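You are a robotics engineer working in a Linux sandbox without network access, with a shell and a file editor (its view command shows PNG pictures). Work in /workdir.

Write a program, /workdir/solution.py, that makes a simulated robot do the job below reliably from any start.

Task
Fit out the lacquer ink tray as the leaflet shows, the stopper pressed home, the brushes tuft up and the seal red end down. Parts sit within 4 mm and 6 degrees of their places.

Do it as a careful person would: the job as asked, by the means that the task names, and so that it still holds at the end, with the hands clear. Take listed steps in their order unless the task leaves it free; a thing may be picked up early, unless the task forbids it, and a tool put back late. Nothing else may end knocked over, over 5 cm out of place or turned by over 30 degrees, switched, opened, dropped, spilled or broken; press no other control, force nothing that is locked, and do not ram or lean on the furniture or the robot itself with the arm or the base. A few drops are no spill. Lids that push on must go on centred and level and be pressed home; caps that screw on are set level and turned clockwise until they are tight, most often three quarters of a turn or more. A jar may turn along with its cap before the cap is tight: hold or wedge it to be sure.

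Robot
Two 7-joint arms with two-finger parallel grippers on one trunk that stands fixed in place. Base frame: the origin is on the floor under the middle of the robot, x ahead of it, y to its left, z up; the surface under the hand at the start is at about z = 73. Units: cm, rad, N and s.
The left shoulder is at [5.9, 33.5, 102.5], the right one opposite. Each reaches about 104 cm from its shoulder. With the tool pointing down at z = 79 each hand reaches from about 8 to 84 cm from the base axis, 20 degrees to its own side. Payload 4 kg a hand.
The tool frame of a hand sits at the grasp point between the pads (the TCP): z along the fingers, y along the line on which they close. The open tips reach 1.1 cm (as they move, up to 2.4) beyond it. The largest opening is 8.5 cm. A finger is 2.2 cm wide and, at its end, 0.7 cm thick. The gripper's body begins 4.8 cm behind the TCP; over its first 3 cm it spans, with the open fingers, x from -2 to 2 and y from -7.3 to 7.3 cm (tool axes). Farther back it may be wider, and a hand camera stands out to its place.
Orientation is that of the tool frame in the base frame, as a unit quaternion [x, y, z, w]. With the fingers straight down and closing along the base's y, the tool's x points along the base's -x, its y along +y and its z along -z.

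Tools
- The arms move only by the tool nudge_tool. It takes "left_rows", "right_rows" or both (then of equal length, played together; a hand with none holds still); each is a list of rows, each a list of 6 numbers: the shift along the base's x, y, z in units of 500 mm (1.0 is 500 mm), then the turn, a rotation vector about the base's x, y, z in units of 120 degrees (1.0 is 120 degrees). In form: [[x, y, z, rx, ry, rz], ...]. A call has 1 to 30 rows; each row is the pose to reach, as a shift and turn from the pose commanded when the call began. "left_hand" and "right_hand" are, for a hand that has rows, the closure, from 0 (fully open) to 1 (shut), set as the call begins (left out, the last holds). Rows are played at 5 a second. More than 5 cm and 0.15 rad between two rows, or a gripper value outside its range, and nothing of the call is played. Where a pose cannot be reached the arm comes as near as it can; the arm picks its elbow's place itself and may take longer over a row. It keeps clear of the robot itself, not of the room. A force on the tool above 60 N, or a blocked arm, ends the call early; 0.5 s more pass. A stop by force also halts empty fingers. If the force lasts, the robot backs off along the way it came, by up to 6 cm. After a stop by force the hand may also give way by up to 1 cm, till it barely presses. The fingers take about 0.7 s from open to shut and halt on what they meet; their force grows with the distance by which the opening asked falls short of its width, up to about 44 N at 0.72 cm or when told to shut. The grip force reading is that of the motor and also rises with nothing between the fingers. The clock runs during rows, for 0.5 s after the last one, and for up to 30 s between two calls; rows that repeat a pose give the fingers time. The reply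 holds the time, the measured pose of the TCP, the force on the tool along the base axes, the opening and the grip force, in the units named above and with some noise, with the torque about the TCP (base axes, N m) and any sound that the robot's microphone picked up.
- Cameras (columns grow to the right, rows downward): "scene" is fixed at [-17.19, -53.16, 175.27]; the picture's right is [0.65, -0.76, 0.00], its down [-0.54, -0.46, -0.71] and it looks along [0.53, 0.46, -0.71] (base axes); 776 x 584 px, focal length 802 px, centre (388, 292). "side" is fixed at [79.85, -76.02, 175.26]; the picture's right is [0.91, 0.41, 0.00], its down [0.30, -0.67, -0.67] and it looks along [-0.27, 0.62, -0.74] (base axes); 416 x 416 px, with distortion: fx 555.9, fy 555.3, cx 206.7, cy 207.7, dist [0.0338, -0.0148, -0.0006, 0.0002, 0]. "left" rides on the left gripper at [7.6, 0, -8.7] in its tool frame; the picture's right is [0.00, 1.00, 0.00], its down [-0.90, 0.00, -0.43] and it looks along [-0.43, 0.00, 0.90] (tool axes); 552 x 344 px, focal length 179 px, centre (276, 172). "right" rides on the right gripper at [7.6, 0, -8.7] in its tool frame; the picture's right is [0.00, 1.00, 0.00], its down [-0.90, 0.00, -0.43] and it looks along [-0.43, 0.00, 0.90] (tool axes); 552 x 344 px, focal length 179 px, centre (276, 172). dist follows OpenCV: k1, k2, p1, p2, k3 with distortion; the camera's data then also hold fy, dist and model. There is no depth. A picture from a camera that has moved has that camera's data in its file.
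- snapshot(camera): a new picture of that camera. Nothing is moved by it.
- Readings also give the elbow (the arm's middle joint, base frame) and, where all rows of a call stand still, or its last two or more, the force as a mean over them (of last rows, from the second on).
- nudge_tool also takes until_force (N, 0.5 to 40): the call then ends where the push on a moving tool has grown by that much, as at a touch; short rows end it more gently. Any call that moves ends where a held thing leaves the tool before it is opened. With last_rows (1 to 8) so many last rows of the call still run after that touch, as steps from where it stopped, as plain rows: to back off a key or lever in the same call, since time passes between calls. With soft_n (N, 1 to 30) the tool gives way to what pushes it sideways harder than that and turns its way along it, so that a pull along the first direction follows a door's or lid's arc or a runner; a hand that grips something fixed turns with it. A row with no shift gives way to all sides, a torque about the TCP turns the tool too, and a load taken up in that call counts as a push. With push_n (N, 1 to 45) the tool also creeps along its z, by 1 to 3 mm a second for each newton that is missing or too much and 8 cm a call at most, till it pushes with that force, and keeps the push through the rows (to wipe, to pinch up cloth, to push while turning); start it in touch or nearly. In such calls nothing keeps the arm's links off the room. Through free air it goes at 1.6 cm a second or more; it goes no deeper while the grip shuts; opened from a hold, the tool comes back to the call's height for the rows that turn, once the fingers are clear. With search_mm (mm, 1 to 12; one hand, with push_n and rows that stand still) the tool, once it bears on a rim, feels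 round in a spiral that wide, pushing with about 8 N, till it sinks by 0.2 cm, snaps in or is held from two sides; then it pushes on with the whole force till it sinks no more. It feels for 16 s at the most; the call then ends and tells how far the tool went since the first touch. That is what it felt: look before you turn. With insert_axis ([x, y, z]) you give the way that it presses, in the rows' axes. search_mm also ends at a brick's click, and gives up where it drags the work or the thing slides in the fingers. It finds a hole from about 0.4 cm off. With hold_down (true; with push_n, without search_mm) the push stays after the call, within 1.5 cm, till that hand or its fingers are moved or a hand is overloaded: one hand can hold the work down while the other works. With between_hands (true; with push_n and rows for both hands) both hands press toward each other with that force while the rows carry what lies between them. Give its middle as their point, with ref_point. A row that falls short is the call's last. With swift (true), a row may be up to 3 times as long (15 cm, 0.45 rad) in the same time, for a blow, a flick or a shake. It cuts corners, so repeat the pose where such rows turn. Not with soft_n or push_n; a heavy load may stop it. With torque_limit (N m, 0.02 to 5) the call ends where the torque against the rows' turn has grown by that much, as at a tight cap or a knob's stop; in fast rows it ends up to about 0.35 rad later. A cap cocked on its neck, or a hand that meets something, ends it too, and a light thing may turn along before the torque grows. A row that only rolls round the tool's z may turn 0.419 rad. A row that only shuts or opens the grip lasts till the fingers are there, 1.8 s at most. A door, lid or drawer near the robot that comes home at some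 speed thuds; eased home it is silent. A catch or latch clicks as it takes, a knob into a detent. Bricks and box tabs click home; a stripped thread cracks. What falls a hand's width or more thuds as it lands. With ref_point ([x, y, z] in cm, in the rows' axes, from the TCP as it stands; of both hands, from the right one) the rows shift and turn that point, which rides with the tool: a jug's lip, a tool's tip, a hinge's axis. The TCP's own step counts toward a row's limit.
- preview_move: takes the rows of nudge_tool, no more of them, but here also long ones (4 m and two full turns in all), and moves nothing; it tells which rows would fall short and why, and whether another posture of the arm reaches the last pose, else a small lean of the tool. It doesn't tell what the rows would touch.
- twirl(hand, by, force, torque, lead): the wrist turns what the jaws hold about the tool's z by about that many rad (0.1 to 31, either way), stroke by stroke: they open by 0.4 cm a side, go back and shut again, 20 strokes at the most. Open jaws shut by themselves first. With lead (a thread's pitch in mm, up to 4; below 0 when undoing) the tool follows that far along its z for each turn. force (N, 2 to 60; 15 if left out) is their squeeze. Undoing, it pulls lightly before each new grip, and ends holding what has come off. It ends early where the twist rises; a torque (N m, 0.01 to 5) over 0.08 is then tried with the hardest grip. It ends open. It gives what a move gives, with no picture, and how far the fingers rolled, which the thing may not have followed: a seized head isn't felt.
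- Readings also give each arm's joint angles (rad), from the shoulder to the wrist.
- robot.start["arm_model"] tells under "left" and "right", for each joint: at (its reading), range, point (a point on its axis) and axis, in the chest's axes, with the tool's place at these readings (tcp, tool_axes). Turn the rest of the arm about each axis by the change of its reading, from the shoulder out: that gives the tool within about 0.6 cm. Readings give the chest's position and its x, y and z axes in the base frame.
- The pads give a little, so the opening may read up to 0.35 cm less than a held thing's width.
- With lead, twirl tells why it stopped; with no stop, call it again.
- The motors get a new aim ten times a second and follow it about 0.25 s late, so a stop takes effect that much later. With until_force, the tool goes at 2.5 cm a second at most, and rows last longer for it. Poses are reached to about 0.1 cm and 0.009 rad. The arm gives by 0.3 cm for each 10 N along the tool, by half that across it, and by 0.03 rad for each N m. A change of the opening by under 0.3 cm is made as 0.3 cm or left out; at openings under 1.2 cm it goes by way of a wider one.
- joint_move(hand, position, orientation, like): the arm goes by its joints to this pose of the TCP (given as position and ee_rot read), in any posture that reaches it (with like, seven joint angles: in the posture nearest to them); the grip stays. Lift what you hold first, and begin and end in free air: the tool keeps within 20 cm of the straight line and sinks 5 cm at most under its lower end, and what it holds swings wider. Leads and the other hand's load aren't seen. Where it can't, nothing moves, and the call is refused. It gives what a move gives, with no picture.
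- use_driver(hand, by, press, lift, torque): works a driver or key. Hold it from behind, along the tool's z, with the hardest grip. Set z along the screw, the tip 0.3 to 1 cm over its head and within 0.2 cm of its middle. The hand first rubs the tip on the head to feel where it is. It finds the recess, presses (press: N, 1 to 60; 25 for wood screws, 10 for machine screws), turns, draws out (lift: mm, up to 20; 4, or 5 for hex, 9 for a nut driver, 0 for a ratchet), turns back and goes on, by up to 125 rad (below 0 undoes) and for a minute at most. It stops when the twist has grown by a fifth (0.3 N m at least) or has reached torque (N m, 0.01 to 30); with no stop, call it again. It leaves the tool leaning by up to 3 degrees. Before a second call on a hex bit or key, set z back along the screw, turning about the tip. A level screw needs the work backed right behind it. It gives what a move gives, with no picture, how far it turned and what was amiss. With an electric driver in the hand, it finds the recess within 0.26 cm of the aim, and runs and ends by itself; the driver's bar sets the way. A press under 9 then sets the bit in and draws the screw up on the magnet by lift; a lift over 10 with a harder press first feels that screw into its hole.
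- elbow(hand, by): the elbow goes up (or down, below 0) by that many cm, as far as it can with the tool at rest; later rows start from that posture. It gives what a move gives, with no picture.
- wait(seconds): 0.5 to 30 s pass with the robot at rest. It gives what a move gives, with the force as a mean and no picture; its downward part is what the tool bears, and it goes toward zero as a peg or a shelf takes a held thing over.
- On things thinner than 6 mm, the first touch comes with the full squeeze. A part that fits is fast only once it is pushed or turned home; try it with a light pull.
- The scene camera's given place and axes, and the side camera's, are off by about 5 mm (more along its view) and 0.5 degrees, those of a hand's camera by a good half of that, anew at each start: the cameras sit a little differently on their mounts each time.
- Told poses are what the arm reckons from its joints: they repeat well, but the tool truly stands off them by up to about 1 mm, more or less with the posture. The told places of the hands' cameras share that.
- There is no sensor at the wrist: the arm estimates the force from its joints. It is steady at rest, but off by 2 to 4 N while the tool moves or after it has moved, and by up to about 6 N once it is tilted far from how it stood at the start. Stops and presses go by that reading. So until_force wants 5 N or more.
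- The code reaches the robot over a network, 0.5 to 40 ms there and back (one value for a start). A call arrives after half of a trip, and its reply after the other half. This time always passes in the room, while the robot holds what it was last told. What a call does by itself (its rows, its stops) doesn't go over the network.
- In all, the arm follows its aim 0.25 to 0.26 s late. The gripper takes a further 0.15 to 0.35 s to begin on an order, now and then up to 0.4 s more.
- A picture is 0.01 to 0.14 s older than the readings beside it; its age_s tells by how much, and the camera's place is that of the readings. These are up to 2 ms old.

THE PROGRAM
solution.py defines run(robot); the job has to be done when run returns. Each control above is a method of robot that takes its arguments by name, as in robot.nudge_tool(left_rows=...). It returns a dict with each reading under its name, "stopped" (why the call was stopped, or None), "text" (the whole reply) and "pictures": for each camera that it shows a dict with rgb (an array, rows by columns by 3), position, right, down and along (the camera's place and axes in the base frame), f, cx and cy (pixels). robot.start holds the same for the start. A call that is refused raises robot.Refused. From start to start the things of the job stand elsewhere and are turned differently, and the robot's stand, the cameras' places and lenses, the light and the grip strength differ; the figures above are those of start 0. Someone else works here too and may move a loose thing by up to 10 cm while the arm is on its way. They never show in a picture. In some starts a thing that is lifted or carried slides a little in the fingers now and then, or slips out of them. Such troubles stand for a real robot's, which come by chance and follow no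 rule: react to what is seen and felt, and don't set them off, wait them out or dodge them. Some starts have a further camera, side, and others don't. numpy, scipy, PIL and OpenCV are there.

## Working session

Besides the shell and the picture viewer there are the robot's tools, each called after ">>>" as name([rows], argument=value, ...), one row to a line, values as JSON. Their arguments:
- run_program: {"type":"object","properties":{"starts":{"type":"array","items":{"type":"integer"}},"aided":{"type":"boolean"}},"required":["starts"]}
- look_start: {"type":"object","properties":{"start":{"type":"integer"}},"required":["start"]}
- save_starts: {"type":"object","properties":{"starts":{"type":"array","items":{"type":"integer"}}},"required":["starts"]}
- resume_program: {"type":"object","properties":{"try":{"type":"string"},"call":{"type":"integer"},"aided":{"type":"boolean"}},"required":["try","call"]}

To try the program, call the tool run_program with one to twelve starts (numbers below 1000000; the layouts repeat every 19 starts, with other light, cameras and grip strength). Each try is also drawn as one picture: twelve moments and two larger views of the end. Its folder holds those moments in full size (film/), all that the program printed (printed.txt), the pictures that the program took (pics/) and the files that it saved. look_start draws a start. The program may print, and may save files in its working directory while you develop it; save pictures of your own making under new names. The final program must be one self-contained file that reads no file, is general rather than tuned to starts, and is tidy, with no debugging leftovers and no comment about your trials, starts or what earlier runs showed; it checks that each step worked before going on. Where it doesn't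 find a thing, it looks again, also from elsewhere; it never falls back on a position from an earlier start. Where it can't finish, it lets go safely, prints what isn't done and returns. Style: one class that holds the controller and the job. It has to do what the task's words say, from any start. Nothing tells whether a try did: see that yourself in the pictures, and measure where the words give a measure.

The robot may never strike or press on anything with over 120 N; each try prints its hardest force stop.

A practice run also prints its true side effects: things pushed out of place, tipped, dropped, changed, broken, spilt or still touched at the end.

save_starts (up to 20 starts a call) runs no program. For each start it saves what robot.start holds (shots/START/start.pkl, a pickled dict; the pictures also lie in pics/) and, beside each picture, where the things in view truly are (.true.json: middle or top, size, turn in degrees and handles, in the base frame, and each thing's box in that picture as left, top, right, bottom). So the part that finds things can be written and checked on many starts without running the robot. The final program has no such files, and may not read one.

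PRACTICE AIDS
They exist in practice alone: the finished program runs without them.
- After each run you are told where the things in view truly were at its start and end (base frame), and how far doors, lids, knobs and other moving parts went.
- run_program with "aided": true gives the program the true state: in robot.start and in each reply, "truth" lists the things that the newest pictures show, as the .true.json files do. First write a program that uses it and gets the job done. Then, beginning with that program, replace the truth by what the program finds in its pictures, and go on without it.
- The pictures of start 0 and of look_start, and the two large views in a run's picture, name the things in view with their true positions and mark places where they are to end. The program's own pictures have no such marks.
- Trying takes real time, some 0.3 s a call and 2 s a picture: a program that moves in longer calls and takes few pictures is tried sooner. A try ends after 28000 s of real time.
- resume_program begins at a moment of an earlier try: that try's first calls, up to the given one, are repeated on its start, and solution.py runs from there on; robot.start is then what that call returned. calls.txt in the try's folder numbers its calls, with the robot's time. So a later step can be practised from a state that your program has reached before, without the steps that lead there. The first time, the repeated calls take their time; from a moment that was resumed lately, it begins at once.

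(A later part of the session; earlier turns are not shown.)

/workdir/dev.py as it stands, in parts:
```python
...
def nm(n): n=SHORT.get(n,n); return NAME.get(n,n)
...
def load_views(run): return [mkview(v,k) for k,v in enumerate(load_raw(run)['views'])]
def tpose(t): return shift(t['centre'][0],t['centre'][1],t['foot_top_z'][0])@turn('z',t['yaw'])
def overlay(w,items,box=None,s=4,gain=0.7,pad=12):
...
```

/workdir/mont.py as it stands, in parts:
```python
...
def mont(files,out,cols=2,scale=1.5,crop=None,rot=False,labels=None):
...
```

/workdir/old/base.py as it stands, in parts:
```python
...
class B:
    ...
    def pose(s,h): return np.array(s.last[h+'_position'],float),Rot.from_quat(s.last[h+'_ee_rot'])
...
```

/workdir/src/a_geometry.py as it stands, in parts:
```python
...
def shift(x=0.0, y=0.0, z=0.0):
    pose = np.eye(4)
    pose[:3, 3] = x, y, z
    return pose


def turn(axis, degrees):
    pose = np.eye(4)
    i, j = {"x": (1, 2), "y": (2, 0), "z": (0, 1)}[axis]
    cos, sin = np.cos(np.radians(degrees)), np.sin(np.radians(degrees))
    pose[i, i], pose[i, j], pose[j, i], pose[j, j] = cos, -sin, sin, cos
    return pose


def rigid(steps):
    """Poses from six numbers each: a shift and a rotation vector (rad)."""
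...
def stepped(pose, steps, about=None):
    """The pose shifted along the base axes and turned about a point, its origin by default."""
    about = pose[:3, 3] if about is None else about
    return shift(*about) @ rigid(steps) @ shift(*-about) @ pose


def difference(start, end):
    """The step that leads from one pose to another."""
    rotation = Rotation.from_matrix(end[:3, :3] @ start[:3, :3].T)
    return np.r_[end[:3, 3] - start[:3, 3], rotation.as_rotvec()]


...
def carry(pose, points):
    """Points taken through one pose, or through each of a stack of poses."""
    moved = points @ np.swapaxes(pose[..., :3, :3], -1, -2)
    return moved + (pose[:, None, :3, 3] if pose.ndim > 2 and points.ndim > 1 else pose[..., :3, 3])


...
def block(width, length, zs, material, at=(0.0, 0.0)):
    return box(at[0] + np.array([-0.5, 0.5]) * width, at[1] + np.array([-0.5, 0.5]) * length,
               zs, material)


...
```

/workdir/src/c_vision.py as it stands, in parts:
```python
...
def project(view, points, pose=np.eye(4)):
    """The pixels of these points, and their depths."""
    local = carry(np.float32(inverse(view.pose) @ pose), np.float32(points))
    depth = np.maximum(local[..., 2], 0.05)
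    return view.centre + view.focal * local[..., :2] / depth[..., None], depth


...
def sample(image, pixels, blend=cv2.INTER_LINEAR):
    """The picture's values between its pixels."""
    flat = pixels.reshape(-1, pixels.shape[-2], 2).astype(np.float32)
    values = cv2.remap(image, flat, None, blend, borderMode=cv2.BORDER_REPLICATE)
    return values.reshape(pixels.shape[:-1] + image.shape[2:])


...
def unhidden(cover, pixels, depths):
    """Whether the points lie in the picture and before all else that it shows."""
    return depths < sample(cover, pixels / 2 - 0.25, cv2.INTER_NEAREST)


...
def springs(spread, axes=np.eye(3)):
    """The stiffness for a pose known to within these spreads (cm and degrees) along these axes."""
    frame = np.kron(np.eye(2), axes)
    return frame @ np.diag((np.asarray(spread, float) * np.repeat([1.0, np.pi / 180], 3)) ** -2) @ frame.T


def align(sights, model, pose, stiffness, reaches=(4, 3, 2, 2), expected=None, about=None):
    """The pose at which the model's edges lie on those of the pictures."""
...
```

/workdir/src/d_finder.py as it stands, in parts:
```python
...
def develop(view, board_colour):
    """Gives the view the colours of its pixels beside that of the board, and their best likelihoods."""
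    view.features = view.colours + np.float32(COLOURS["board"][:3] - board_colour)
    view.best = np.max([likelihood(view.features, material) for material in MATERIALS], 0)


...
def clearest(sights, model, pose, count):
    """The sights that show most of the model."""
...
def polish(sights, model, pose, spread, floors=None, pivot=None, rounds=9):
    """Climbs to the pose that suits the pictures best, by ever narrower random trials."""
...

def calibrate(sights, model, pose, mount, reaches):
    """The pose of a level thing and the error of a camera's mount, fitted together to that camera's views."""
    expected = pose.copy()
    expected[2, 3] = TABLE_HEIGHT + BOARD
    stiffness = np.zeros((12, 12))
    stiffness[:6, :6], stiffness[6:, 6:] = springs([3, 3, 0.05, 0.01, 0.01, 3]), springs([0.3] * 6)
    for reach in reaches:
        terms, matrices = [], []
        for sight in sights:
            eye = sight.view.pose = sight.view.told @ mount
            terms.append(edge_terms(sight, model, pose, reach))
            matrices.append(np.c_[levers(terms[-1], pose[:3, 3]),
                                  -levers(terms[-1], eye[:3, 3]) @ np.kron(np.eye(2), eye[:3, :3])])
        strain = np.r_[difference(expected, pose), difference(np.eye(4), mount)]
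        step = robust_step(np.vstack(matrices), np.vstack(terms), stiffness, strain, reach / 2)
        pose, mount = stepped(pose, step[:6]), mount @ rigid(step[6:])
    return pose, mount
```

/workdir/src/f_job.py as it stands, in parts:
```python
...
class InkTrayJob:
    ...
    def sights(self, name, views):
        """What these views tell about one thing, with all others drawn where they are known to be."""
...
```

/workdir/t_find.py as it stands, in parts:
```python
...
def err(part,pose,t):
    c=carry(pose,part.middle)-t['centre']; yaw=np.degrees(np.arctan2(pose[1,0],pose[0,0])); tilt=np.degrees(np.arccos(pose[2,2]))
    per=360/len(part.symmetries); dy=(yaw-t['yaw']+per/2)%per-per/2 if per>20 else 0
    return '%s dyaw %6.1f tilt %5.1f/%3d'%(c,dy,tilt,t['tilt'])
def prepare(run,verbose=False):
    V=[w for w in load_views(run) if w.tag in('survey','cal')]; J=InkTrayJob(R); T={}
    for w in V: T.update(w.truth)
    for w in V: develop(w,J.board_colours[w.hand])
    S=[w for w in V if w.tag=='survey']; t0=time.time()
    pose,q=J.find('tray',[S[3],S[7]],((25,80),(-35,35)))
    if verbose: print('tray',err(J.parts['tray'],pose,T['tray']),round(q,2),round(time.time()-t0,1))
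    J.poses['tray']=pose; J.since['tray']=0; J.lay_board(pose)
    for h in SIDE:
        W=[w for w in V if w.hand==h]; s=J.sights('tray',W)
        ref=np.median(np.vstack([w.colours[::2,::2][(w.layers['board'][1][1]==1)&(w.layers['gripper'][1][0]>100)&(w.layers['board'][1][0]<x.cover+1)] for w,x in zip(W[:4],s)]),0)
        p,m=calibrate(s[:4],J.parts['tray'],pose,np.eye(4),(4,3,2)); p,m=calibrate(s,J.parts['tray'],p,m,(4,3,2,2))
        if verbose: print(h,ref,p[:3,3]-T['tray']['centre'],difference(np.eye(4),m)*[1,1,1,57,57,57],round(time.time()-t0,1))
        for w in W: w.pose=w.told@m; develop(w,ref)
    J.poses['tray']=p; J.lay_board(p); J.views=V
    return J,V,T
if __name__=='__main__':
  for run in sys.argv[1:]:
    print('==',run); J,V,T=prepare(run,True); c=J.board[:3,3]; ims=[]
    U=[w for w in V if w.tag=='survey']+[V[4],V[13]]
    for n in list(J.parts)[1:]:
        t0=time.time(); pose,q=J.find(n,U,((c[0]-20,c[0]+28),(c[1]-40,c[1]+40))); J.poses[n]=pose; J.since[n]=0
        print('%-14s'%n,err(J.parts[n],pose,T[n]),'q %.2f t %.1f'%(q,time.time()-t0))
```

View /workdir/v/a.png

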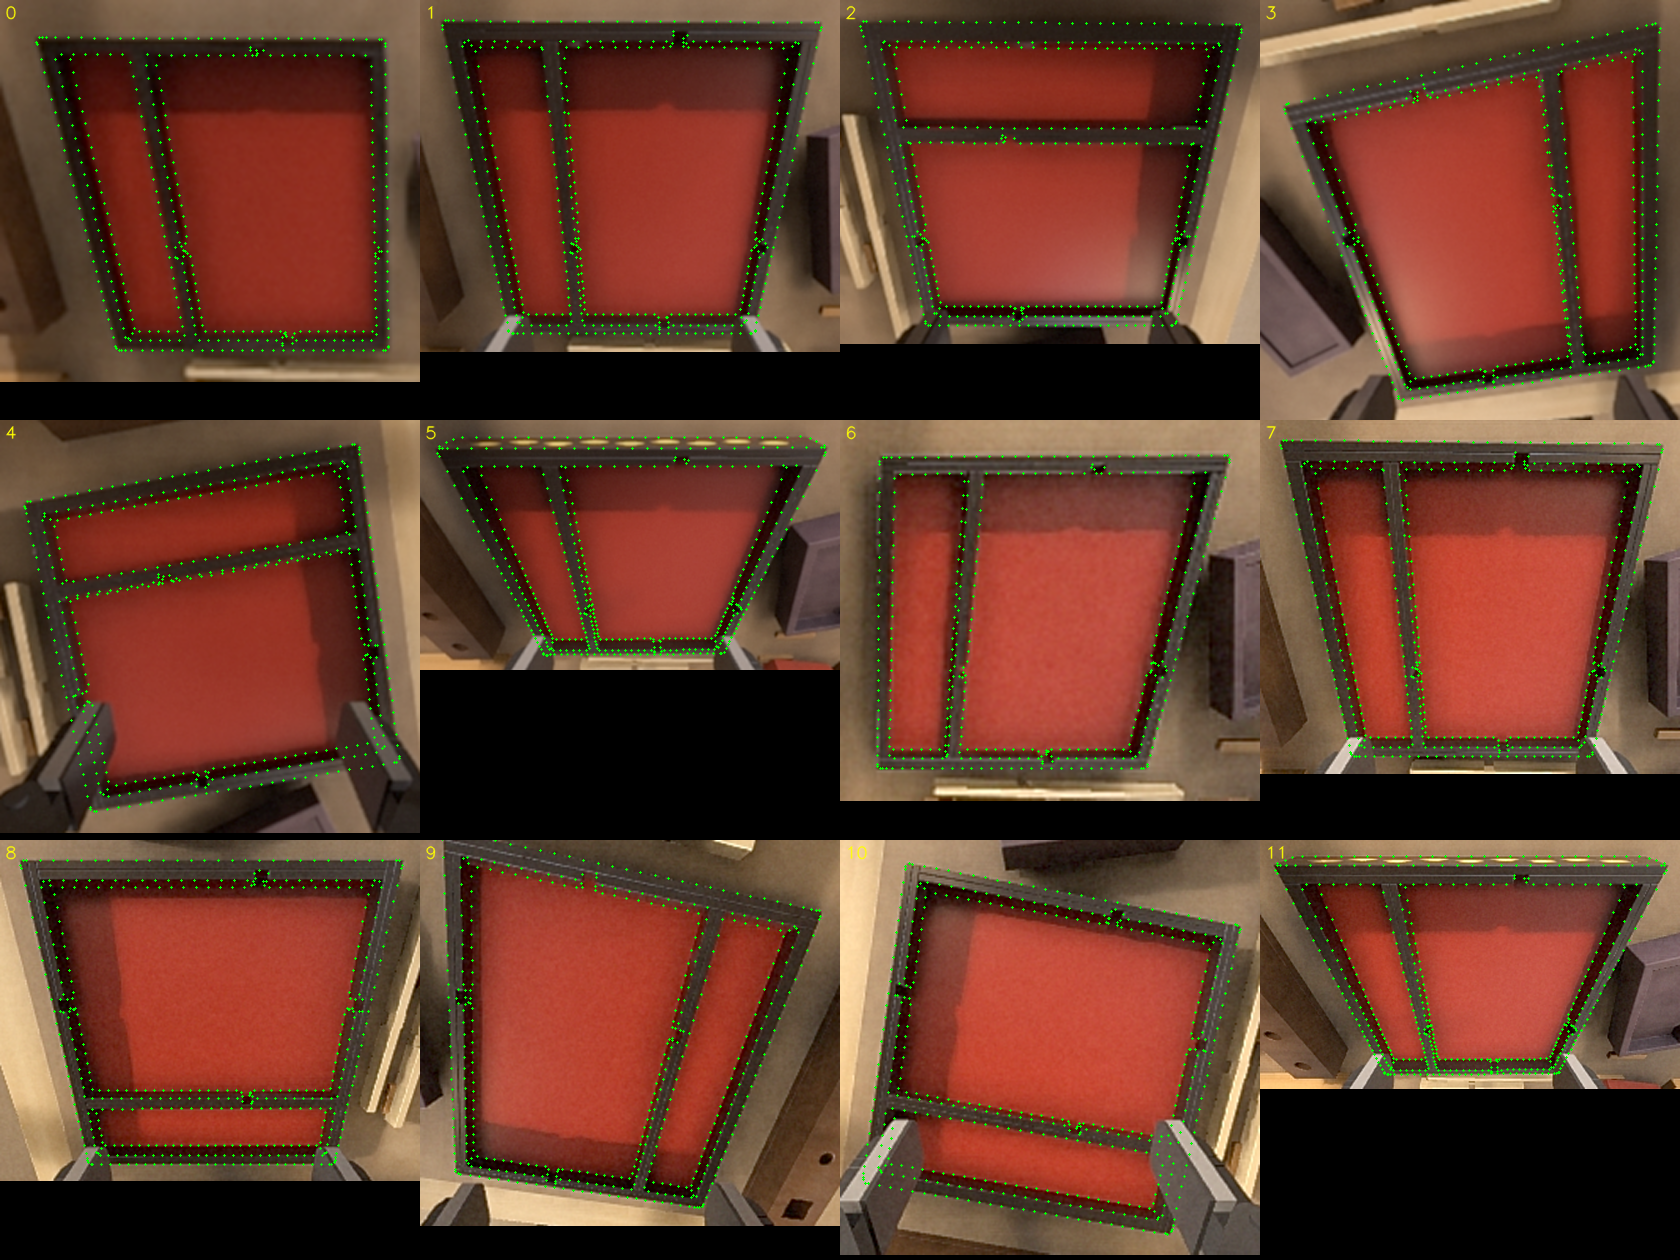

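```bash
cd /workdir && python - <<'E'
d=open('src/d_finder.py').read()
i=d.index('def calibrate')
d=d[:i]+'''def calibrate(sights, model, guess):
    """The pose of a level thing and the error of a camera's mount that best explain that camera's views."""
    guess = shift(*guess[:2, 3], TABLE_HEIGHT + BOARD) @ turn("z", np.degrees(np.arctan2(guess[1, 0], guess[0, 0])))
    stiffness, pull = np.zeros((12, 12)), np.zeros(12)
    stiffness[:6, :6], stiffness[6:, 6:] = springs([3, 3, 0.03, 0.01, 0.01, 3]), springs([0.3] * 6)
    for sight in sights:
        seen = polish([sight], model, guess, np.array([0.5, 0.5, 0.3, 0.01, 0.01, 0.01]))
        seen = align([sight], model, seen, springs([0.5] * 3 + [1.0] * 3), (3, 2, 2))
        axes, arm = sight.view.told[:3, :3], guess[:3, 3] - sight.view.told[:3, 3]
        matrix = np.c_[np.eye(6), -np.block([[axes, np.cross(axes.T, arm).T], [0 * axes, axes]])]
        weight = springs([0.06, 0.06, 0.06, 0.3, 0.3, 0.12])
        stiffness += matrix.T @ weight @ matrix
        pull += matrix.T @ weight @ difference(guess, seen)
    step = np.linalg.solve(stiffness, pull)
    return stepped(guess, step[:6]), rigid(step[6:])
'''
open('src/d_finder.py','w').write(d)
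t=open('t_find.py').read()
t=t.replace("        p,m=calibrate(s[:4],J.parts['tray'],pose,np.eye(4),(4,3,2)); p,m=calibrate(s,J.parts['tray'],p,m,(4,3,2,2))\n","        for w in W: develop(w,ref)\n        p,m=calibrate(J.sights('tray',[W[i] for i in (3,4,5,6,7)]),J.parts['tray'],pose)\n")
t=t.replace("V[4],V[13]]","w for w in V if w.tag=='cal'][::5]").replace("U=[w for w in V if w.tag=='survey']+[","U=[w for w in V if w.tag=='survey']+[")
t=t.replace("        print('%-14s'%n,","        e=carry(pose,J.parts[n].middle)-T[n]['centre']; tilt=np.degrees(np.arccos(pose[2,2])); Q.setdefault(n,[]).append(round(q,2))\n        if np.abs(e).max()>0.3 or abs(tilt-T[n]['tilt'])>3 or q<0.45 or abs(float(err(J.parts[n],pose,T[n]).split('dyaw')[1].split()[0]))>3: print('%-14s'%n,").replace("if __name__=='__main__':\n","if __name__=='__main__':\n  Q={}\n")
t+="  for n in Q: print('%-14s'%n,np.array(Q[n]))\n"
open('t_find.py','w').write(t)
E
(python t_find.py 005_start{0,1,2,3,4} > o1.txt 2>&1 &  python t_find.py 005_start{5,6,7,8,9} > o2.txt 2>&1; wait); cat o1.txt o2.txt
```

```text
== 005_start0
tray [-0.22  0.13 -0.06] dyaw    0.3 tilt   0.1/  0 0.69 1.1
left [-1.27  0.21  0.19] [ 0.03  0.06 -1.  ] [-0.23  0.25  0.08 -0.14  0.18  0.2 ] 2.3
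right [-1.06  0.22  0.17] [-0.07 -0.03 -1.  ] [ 0.23 -0.1   0.2   0.06 -0.26 -0.15] 3.6
inkstone       [-0.04  0.05  0.  ] dyaw -179.3 tilt   0.1/  0 q 0.78 t 0.9
dropper        [0.01 0.   0.06] dyaw  127.9 tilt   0.0/  0 q 0.70 t 1.6
seal           [-0.05  0.01  0.02] dyaw   -7.1 tilt   0.0/  0 q 0.66 t 1.1
ink stick      [-0.03  0.11 -0.01] dyaw -179.8 tilt   0.0/  0 q 0.66 t 1.4
black brush    [-34.45  11.47  -9.45] dyaw    0.0 tilt  90.0/  0 q 0.27 t 1.7
red brush      [ 0.15 -0.04  0.42] dyaw    0.0 tilt   1.8/  0 q 0.66 t 1.7
long divider   [-0.    0.09 -0.05] dyaw -179.9 tilt   0.0/  0 q 0.81 t 1.6
== 005_start1
tray [-0.06 -0.39  0.03] dyaw   -0.1 tilt   0.1/  0 0.7 1.1
left [-1.33  0.24  0.2 ] [ 0.    0.04 -1.  ] [ 0.27 -0.13  0.2  -0.15  0.18  0.02] 2.4
right [-1.2   0.27  0.2 ] [ 0.14 -0.   -1.01] [ 0.03  0.19 -0.44 -0.04 -0.04  0.15] 3.7
inkstone       [0.01 0.08 0.03] dyaw  179.7 tilt   0.1/  0 q 0.78 t 1.1
lid            [ 0.16 -0.13 -0.07] dyaw    0.0 tilt   3.8/  0 q 0.73 t 0.6
seal           [ 0.37 -0.05  0.1 ] dyaw   -4.2 tilt   2.8/  0 q 0.66 t 1.3
bamboo brush   [-0.07  0.16  0.34] dyaw    0.0 tilt   0.6/  0 q 0.67 t 1.6
black brush    [-34.79   2.26  -9.46] dyaw    0.0 tilt  90.0/  0 q 0.26 t 1.5
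red brush      [0.26 0.05 0.54] dyaw    0.0 tilt   1.7/  0 q 0.64 t 1.4
long divider   [-0.06  0.06  0.02] dyaw  179.6 tilt   0.0/  0 q 0.76 t 1.5
stopper        [0.34 0.11 0.09] dyaw    0.0 tilt  75.7/ 94 q 0.41 t 0.9
== 005_start2
tray [0.63 0.04 0.08] dyaw   -0.1 tilt   0.0/  0 0.51 1.5
left [-1.42  0.31  0.34] [-0.09 -0.12 -1.  ] [ 0.06 -0.32 -0.51  0.36  0.09 -0.05] 2.8
right [-1.12  0.29  0.32] [ 0.06  0.05 -1.  ] [-0.04  0.    0.26  0.09  0.06 -0.03] 4.1
dropper        [ 0.08 -0.11  0.07] dyaw  100.2 tilt   0.0/  0 q 0.66 t 1.4
ink stick      [-0.08 -0.09  0.05] dyaw  179.9 tilt   7.8/ 11 q 0.65 t 1.6
bamboo brush   [-0.09 -0.02  0.47] dyaw    0.0 tilt   0.6/  0 q 0.63 t 1.6
black brush    [10.15  4.71 -1.3 ] dyaw    0.0 tilt   0.0/  0 q 0.19 t 1.3
red brush      [-0.03  0.03  0.45] dyaw    0.0 tilt   0.7/  0 q 0.64 t 1.3
short divider  [-0.16 -0.03  0.56] dyaw   -0.2 tilt   0.0/  0 q 0.70 t 1.2
stopper        [-0.15  0.15  0.01] dyaw    0.0 tilt  74.2/ 94 q 0.33 t 1.0
== 005_start3
tray [ 0.02 -0.12  0.11] dyaw    0.1 tilt   0.0/  0 0.8 1.3
left [-1.2  0.3  0.3] [ 0.29 -0.03 -1.01] [ 0.09  0.   -0.03 -0.44  0.04 -0.09] 2.5
right [-1.03  0.25  0.29] [ 0.39  0.35 -1.  ] [ 0.72 -0.    0.16 -0.14 -0.34  0.67] 3.8
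stand          [0.04 0.66 0.03] dyaw  179.1 tilt   0.0/  0 q 0.56 t 1.4
inkstone       [0.22 0.22 0.4 ] dyaw    3.1 tilt   4.0/  0 q 0.72 t 1.1
rest           [0.17 0.03 0.43] dyaw    0.2 tilt   1.0/  0 q 0.70 t 1.7
pot            [-38.81  33.29   0.72] dyaw    0.0 tilt  47.7/ 16 q 0.34 t 1.7
lid            [-0.03  0.62  0.2 ] dyaw    0.0 tilt  20.0/ 21 q 0.67 t 0.6
dropper        [0.32 0.06 0.44] dyaw    1.4 tilt  16.3/ 16 q 0.61 t 1.8
seal           [0.25 0.33 0.01] dyaw    2.1 tilt   0.0/  0 q 0.61 t 1.1
ink stick      [0.23 0.03 0.4 ] dyaw    0.1 tilt  11.4/  0 q 0.61 t 1.4
bamboo brush   [0.16 0.37 0.06] dyaw    0.0 tilt   0.0/  0 q 0.57 t 1.5
black brush    [10.72  6.06 -1.64] dyaw    0.0 tilt  27.4/  0 q 0.34 t 1.6
red brush      [-0.03  0.27  0.45] dyaw    0.0 tilt   1.9/  0 q 0.49 t 1.5
long divider   [0.26 0.1  0.47] dyaw -179.8 tilt   0.0/  0 q 0.65 t 1.2
short divider  [ 0.42 -0.55  0.07] dyaw    1.3 tilt   0.0/  0 q 0.60 t 1.1
stopper        [ 0.88 -0.05  0.24] dyaw    0.0 tilt  51.2/ 94 q 0.37 t 0.9
== 005_start4
tray [-0.22 -0.06 -0.2 ] dyaw   -0.0 tilt   0.0/  0 0.75 1.1
left [-1.04  0.27  0.23] [ 0.03  0.01 -1.  ] [ 0.08  0.3  -0.15 -0.15 -0.03 -0.04] 2.4
right [-0.93  0.27  0.25] [ 0.  0. -1.] [-0.07  0.15 -0.27  0.    0.16  0.08] 3.7
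dropper        [-0.1   0.15  0.06] dyaw  169.4 tilt   0.0/  0 q 0.60 t 1.0
bamboo brush   [-0.03  0.02  0.41] dyaw    0.0 tilt   0.2/  0 q 0.67 t 1.6
black brush    [10.11  6.67 -1.99] dyaw    0.0 tilt  34.3/  0 q 0.25 t 1.3
red brush      [ 0.01 -0.04  0.47] dyaw    0.0 tilt   0.3/  0 q 0.64 t 1.6
long divider   [-5.31 10.32 -0.01] dyaw   -3.0 tilt   0.0/  0 q 0.55 t 1.2
short divider  [-12.08 -39.75  -1.68] dyaw   89.6 tilt  77.4/  0 q 0.49 t 1.2
stopper        [ 0.52  0.37 -0.06] dyaw    0.0 tilt  77.8/ 94 q 0.40 t 0.9
stand          [0.77 0.73 0.71 0.56 0.81]
inkstone       [0.78 0.78 0.74 0.72 0.8 ]
rest           [0.8  0.72 0.64 0.7  0.69]
pot            [0.77 0.78 0.72 0.34 0.76]
lid            [0.69 0.73 0.8  0.67 0.82]
dropper        [0.7  0.7  0.66 0.61 0.6 ]
seal           [0.66 0.66 0.62 0.61 0.67]
ink stick      [0.66 0.67 0.65 0.61 0.66]
bamboo brush   [0.61 0.67 0.63 0.57 0.67]
black brush    [0.27 0.26 0.19 0.34 0.25]
red brush      [0.66 0.64 0.64 0.49 0.64]
long divider   [0.81 0.76 0.83 0.65 0.55]
short divider  [0.79 0.79 0.7  0.6  0.49]
stopper        [0.49 0.41 0.33 0.37 0.4 ]
== 005_start5
tray [ 0.02 -0.04  0.53] dyaw   -0.2 tilt   1.0/  0 0.75 1.1
left [-1.29  0.3   0.3 ] [ 0.07 -0.12 -1.  ] [ 0.11 -0.16  0.07 -0.    0.12  0.09] 2.5
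right [-1.02  0.28  0.27] [-0.11  0.11 -1.  ] [ 0.08 -0.25  0.27 -0.12 -0.   -0.25] 4.0
inkstone       [-0.1   0.01  0.1 ] dyaw -179.0 tilt   0.0/  0 q 0.72 t 1.7
dropper        [ 0.08 -0.18  0.05] dyaw -142.9 tilt   0.0/  0 q 0.62 t 1.0
ink stick      [ 0.02 -0.02  0.06] dyaw  179.7 tilt   0.0/  0 q 0.63 t 2.2
bamboo brush   [-0.1   0.16  0.47] dyaw    0.0 tilt   0.2/  0 q 0.67 t 1.8
black brush    [11.43  5.67 -1.18] dyaw    0.0 tilt  24.5/  0 q 0.16 t 1.6
long divider   [-0.07  0.13 -0.02] dyaw  179.7 tilt   0.0/  0 q 0.76 t 1.5
short divider  [ -0.76 -23.74  -0.18] dyaw  -88.7 tilt  90.0/  7 q 0.51 t 1.3
== 005_start6
tray [0.08 0.43 0.03] dyaw    0.1 tilt   0.1/  0 0.77 1.1
left [-1.29  0.24  0.24] [-0.07  0.05 -1.  ] [-0.11  0.02 -0.16  0.11 -0.12 -0.03] 2.4
right [-1.    0.22  0.21] [ 0.06  0.02 -1.  ] [-0.29 -0.27 -0.13 -0.26 -0.26 -0.14] 3.7
stand          [0.07 0.01 0.02] dyaw  179.9 tilt   0.1/  0 q 0.71 t 2.2
bamboo brush   [-0.01  0.03  0.34] dyaw    0.0 tilt   0.5/  0 q 0.67 t 1.7
black brush    [-35.33   2.35  -9.46] dyaw    0.0 tilt  90.0/  0 q 0.21 t 1.2
red brush      [0.12 0.05 0.45] dyaw    0.0 tilt   0.6/  0 q 0.64 t 1.4
long divider   [-0.09  0.06  0.03] dyaw  179.9 tilt   0.0/  0 q 0.81 t 1.4
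stopper        [0.55 0.38 0.06] dyaw    0.0 tilt  86.0/ 94 q 0.37 t 0.8
== 005_start7
tray [-0.26 -0.17 -0.02] dyaw    0.2 tilt   0.1/  0 0.57 1.6
left [-1.28  0.26  0.24] [ 0.13 -0.1  -1.01] [-0.02  0.37 -0.   -0.13  0.17 -0.08] 2.9
right [-0.92  0.27  0.26] [-0.04 -0.01 -1.  ] [ 0.01  0.19 -0.46  0.02 -0.27 -0.13] 4.5
dropper        [ 0.17 -0.13  0.12] dyaw  124.8 tilt   0.0/  0 q 0.61 t 1.1
seal           [ 0.06 -0.03  0.  ] dyaw   -4.2 tilt   0.0/  0 q 0.56 t 1.0
ink stick      [-0.17 -0.15  0.15] dyaw -179.6 tilt  10.8/ 13 q 0.61 t 1.3
bamboo brush   [0.19 0.14 0.31] dyaw    0.0 tilt   0.6/  0 q 0.62 t 2.3
black brush    [12.13  5.12 -1.6 ] dyaw    0.0 tilt  22.5/  0 q 0.46 t 1.4
red brush      [-17.75  67.93  -1.25] dyaw    0.0 tilt   4.4/  0 q 0.26 t 1.7
long divider   [0.49 0.18 0.08] dyaw    0.2 tilt  90.0/  0 q 0.68 t 1.6
stopper        [ 0.04 -0.22  0.07] dyaw    0.0 tilt  86.0/ 94 q 0.31 t 0.7
== 005_start8
tray [0.21 0.11 0.01] dyaw    0.2 tilt   0.1/  0 0.74 1.1
left [-1.35  0.31  0.25] [-0.09 -0.03 -1.  ] [-0.08  0.14  0.11 -0.16 -0.12  0.05] 2.4
right [-1.11  0.23  0.21] [ 0.02 -0.07 -0.99] [-0.14 -0.29  0.43 -0.02  0.25 -0.03] 3.7
pot            [19.77 33.43  0.42] dyaw    0.0 tilt   9.6/ 24 q 0.34 t 2.0
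dropper        [ 0.06 -0.04  0.02] dyaw  -32.5 tilt   0.0/  0 q 0.66 t 1.2
ink stick      [ 0.11  0.09 -0.34] dyaw    0.1 tilt   0.0/  7 q 0.63 t 1.3
black brush    [-34.05  -1.66  -9.46] dyaw    0.0 tilt  90.0/  0 q 0.21 t 1.2
red brush      [ 0.04 -0.09  0.42] dyaw    0.0 tilt   0.4/  0 q 0.67 t 1.6
stopper        [-0.51  0.2   0.12] dyaw    0.0 tilt  54.3/ 94 q 0.42 t 0.7
== 005_start9
tray [-0.1  -0.06 -0.03] dyaw   -0.0 tilt   0.0/  0 0.75 1.0
left [-1.43  0.32  0.31] [-0.15 -0.   -1.  ] [-0.1   0.04  0.15  0.13  0.15  0.02] 2.8
right [-1.16  0.32  0.28] [ 0.03  0.07 -1.  ] [ 0.37 -0.08  0.21 -0.23 -0.11 -0.19] 4.3
pot            [-37.19  32.75   0.66] dyaw    0.0 tilt  53.6/  0 q 0.42 t 2.0
dropper        [-0.14  0.02  0.09] dyaw   12.5 tilt   0.0/  0 q 0.67 t 2.0
ink stick      [-0.1   0.    0.07] dyaw  179.9 tilt   0.0/  0 q 0.67 t 1.5
bamboo brush   [-0.07  0.08  0.41] dyaw    0.0 tilt   0.5/  0 q 0.68 t 1.9
black brush    [10.75  6.34 -1.5 ] dyaw    0.0 tilt  31.6/  0 q 0.20 t 1.2
red brush      [-0.02  0.04  0.59] dyaw    0.0 tilt   0.6/  0 q 0.65 t 1.3
stopper        [-0.23 -0.65  0.48] dyaw    0.0 tilt   0.0/ 94 q 0.37 t 1.6
stand          [0.74 0.71 0.72 0.69 0.8 ]
inkstone       [0.72 0.8  0.75 0.8  0.79]
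rest           [0.72 0.74 0.65 0.77 0.74]
pot            [0.79 0.78 0.79 0.34 0.42]
lid            [0.78 0.81 0.86 0.82 0.81]
dropper        [0.62 0.71 0.61 0.66 0.67]
seal           [0.6  0.56 0.56 0.66 0.71]
ink stick      [0.63 0.66 0.61 0.63 0.67]
bamboo brush   [0.67 0.67 0.62 0.66 0.68]
black brush    [0.16 0.21 0.46 0.21 0.2 ]
red brush      [0.64 0.64 0.26 0.67 0.65]
long divider   [0.76 0.81 0.68 0.82 0.8 ]
short divider  [0.51 0.81 0.83 0.79 0.79]
stopper        [0.47 0.37 0.31 0.42 0.37]
```

```bash
cd /workdir && cat > t_ev.py <<'E'
from t_find import *
ims=[];labs=[]
def crop(w,c,r=8):
    px,d=project(w,np.array(c)); R=int(r*w.focal/d); x,y=px.astype(int); return np.s_[max(y-R,0):y+R,max(x-R,0):x+R],R
for a in sys.argv[1:]:
    s,n=a.split(':'); n=nm(n); J,V,T=prepare('005_start'+s); P=J.parts[n]
    S=clearest(J.sights(n,[w for w in V if w.tag=='survey']),P,shift(*T[n]['centre']),2)
    for x in S:
        win,R=crop(x.view,T[n]['centre'],max(P.size.max()*.7,2.5)); ev=np.max(list(x.evidence.values()),0)
        for im in (x.view.rgb[win][:,:,::-1],cv2.cvtColor(np.uint8((ev[win]+2)*63),cv2.COLOR_GRAY2BGR)):
            ims.append(cv2.resize(im,None,fx=110/R,fy=110/R,interpolation=cv2.INTER_CUBIC)); labs.append(a)
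mont(ims,'v/a.png',cols=8,scale=1,labels=labs)
E
python t_ev.py 0:black 2:black 8:pot 9:pot 4:long 5:short 7:long 2:short 9:stopper 2:stopper 6:stopper 7:red
```

```text
(no output)
```

View /workdir/v/a.png

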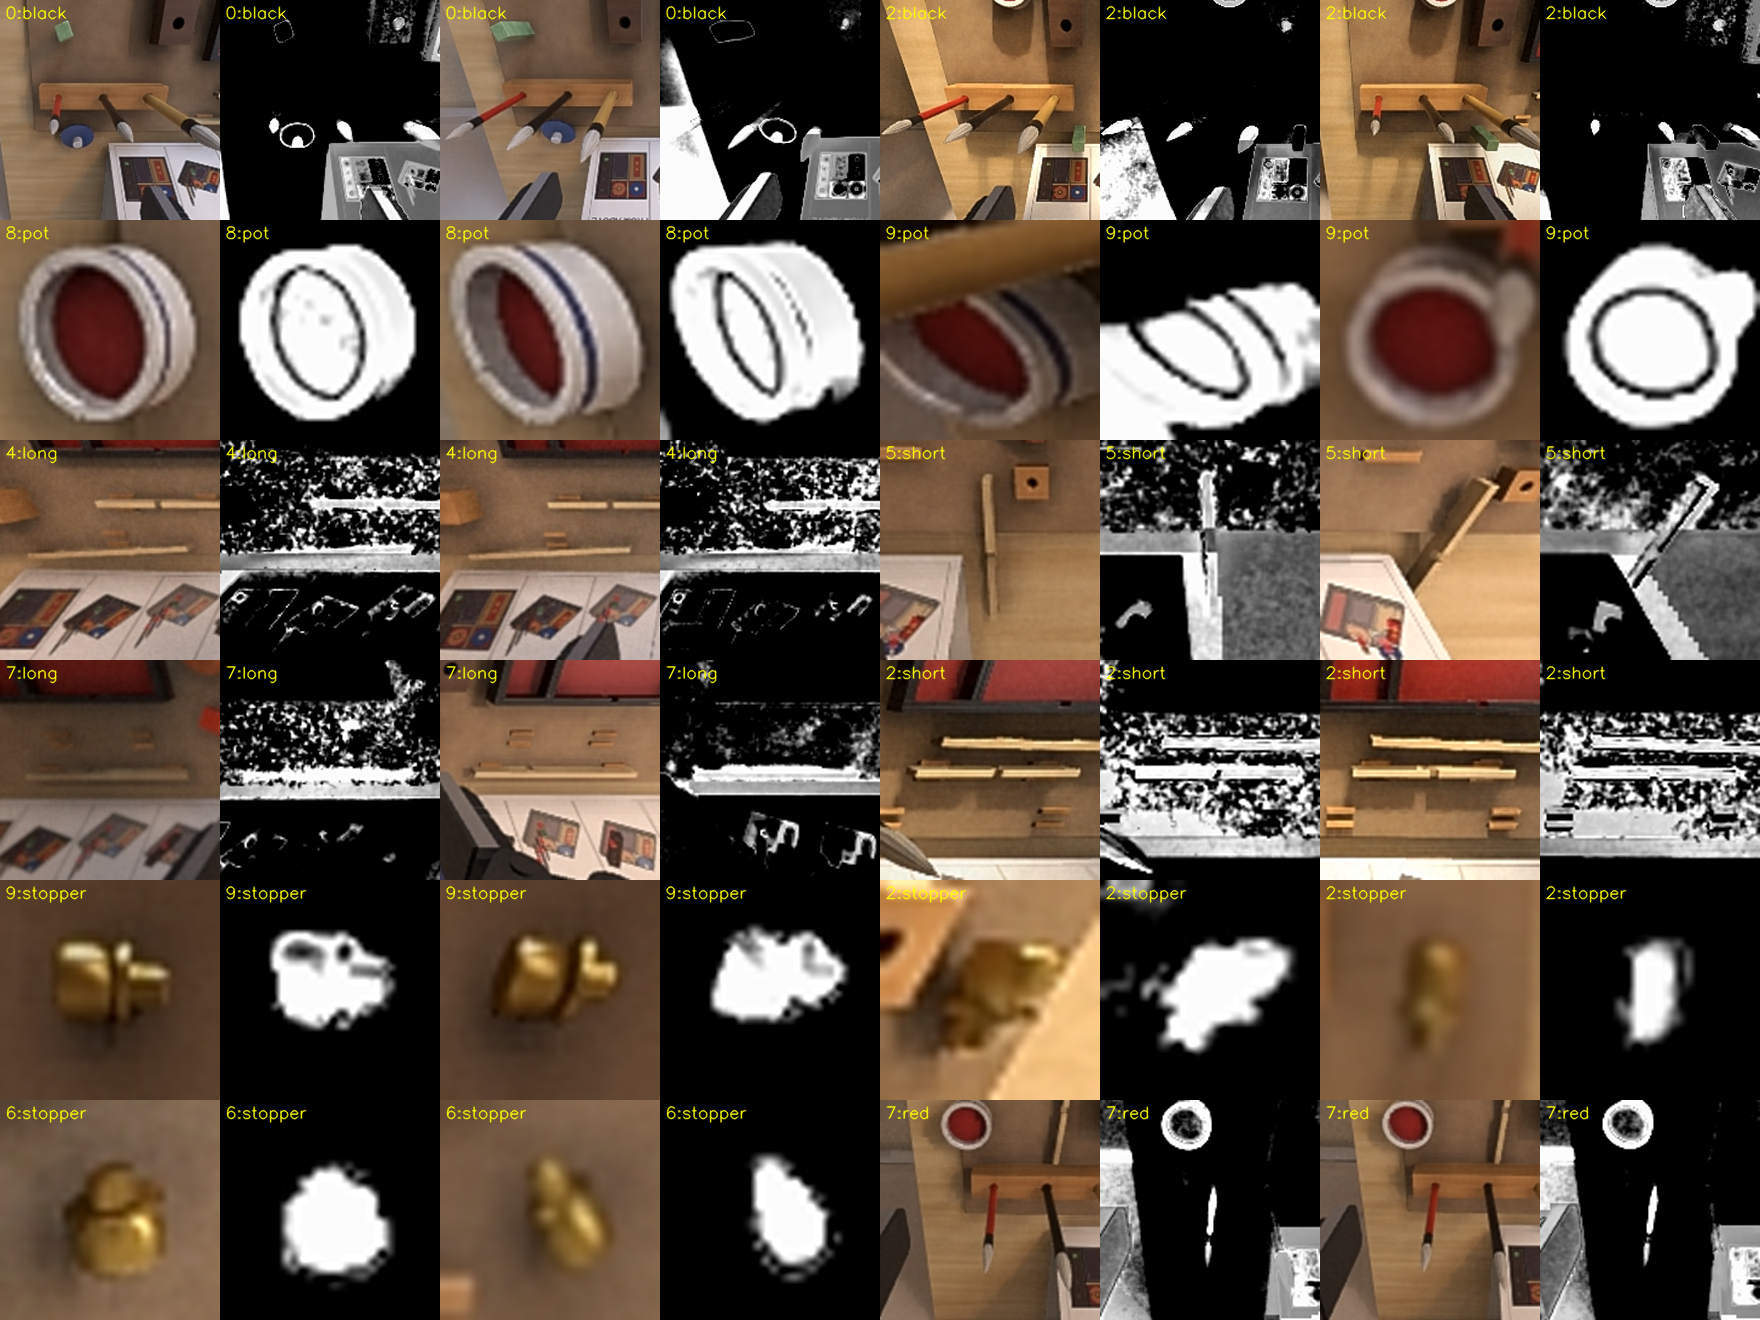

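```bash
cd /workdir && cat > t_b.py <<'E'
from t_find import *
K=kit(); V=load_views('007_start18'); print([(w.number,w.tag,w.hand[0]) for w in V])
V6=load_views('006_start1'); print([(w.number,w.tag,w.hand[0]) for w in V6])
ims=[]; X=[]
for s in (0,1,5,9):
    J,V,T=prepare(f'005_start{s}')
    for w in V[9:13]:
        p=tpose(T['black brush']); px,d=project(w,np.c_[np.zeros((30,2)),np.linspace(4,11.5,30)],p); x=J.sights('black brush',[w])[0]
        X.append(sample(w.features,px)[unhidden(x.cover,px,d)])
    if s in (0,5):
        for n in('bamboo brush','black brush','red brush'): ims.append(overlay(V[11],[(K[n],tpose(T[n]))],s=400))
        ims.append(overlay(V[13],[(K['pot'],tpose(T['pot']))],s=400) if s else overlay(V[6],[(K['pot'],tpose(T['pot']))],s=400))
X=np.vstack(X); print(np.median(X,0),X.std(0))
for w in V6:
    if w.tag in('stopper_0','stopper_90','pot_0','black_0'): ims.append(cv2.resize(w.rgb[20:220,176:376,::-1],(400,400),interpolation=cv2.INTER_CUBIC))
mont(ims,'v/a.png',cols=4,scale=1)
E
python t_b.py
```

```text
[(0, '', 'l'), (1, '', 'r'), (2, 'cal', 'l'), (3, 'cal', 'l'), (4, 'cal', 'l'), (5, 'cal', 'l'), (6, 'cal', 'l'), (7, 'stone', 'l'), (8, 'stone', 'l'), (9, 'stone', 'l'), (10, 'stone', 'l'), (11, 'stone', 'l'), (12, 'dropper_pre', 'l'), (13, 'dropper_held', 'l'), (14, 'dropper_0', 'r'), (15, 'dropper_90', 'r'), (16, 'dropper_under', 'r'), (17, 'stick_pre', 'l'), (18, 'stick_held', 'l'), (19, 'stick_0', 'r'), (20, 'stick_90', 'r'), (21, 'stick_under', 'r'), (22, 'stopper_pre', 'l'), (23, 'stopper_pre2', 'l'), (24, 'cal', 'r'), (25, 'cal', 'r'), (26, 'cal', 'r'), (27, 'cal', 'r'), (28, 'cal', 'r'), (29, 'stand', 'r'), (30, 'stand', 'r'), (31, 'stand', 'r'), (32, 'seal_pre', 'r'), (33, 'seal_held', 'r'), (34, 'seal_0', 'l'), (35, 'seal_90', 'l'),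 (36, 'seal_under', 'l'), (37, 'red_pre', 'r'), (38, 'red_held', 'r'), (39, 'red_0', 'l'), (40, 'black_pre', 'r'), (41, 'black_held', 'r'), (42, 'black_0', 'l'), (43, 'bamboo_pre', 'r'), (44, 'bamboo_held', 'r'), (45, 'bamboo_0', 'l'), (46, 'rack', 'r'), (47, 'rack', 'r'), (48, 'rack', 'r')]
[(0, '', 'l'), (1, '', 'r'), (2, 'short_pre', 'l'), (3, 'short_held', 'l'), (4, 'short_0', 'r'), (5, 'short_under', 'r'), (6, 'short_90', 'r'), (7, 'long_pre', 'l'), (8, 'long_held', 'l'), (9, 'long_0', 'r'), (10, 'long_under', 'r'), (11, 'long_90', 'r'), (12, 'stopper_pre', 'l'), (13, 'stopper_held', 'l'), (14, 'stopper_0', 'r'), (15, 'stopper_under', 'r'), (16, 'stopper_90', 'r'), (17, 'dropper_pre', 'l'), (18, 'dropper_held', 'l'), (19, 'dropper_0', 'r'), (20, 'dropper_under', 'r'), (21, 'dropper_90', 'r'), (22, 'rest_pre', 'l'), (23, 'rest_held', 'l'), (24, 'rest_0', 'r'), (25, 'rest_under', 'r'), (26, 'rest_90', 'r'), (27, 'stone_pre', 'l'), (28, 'stone_held', 'l'), (29, 'stone_0', 'r'), (30, 'stone_under', 'r'), (31, 'stone_90', 'r'), (32, 'lid_pre', 'r'), (33, 'lid_held', 'r'), (34, 'lid_0', 'l'), (35, 'lid_under', 'l'), (36, 'lid_90', 'l'), (37, 'pot_pre', 'r'), (38, 'pot_held', 'r'), (39, 'pot_0', 'l'), (40, 'pot_under', 'l'), (41, 'pot_90', 'l'), (42, 'stand_pre', 'r'), (43, 'stand_held', 'r'), (44, 'stand_0', 'l'), (45, 'stand_under', 'l'), (46, 'stand_90', 'l'), (47, 'black_pre', 'r'), (48, 'black_held', 'r'), (49, 'black_0', 'l'), (50, 'black_mid', 'l'), (51, 'black_under', 'l'), (52, 'black_90', 'l')]
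[-0.84  0.2   0.26] [0.15 0.05 0.08]
```

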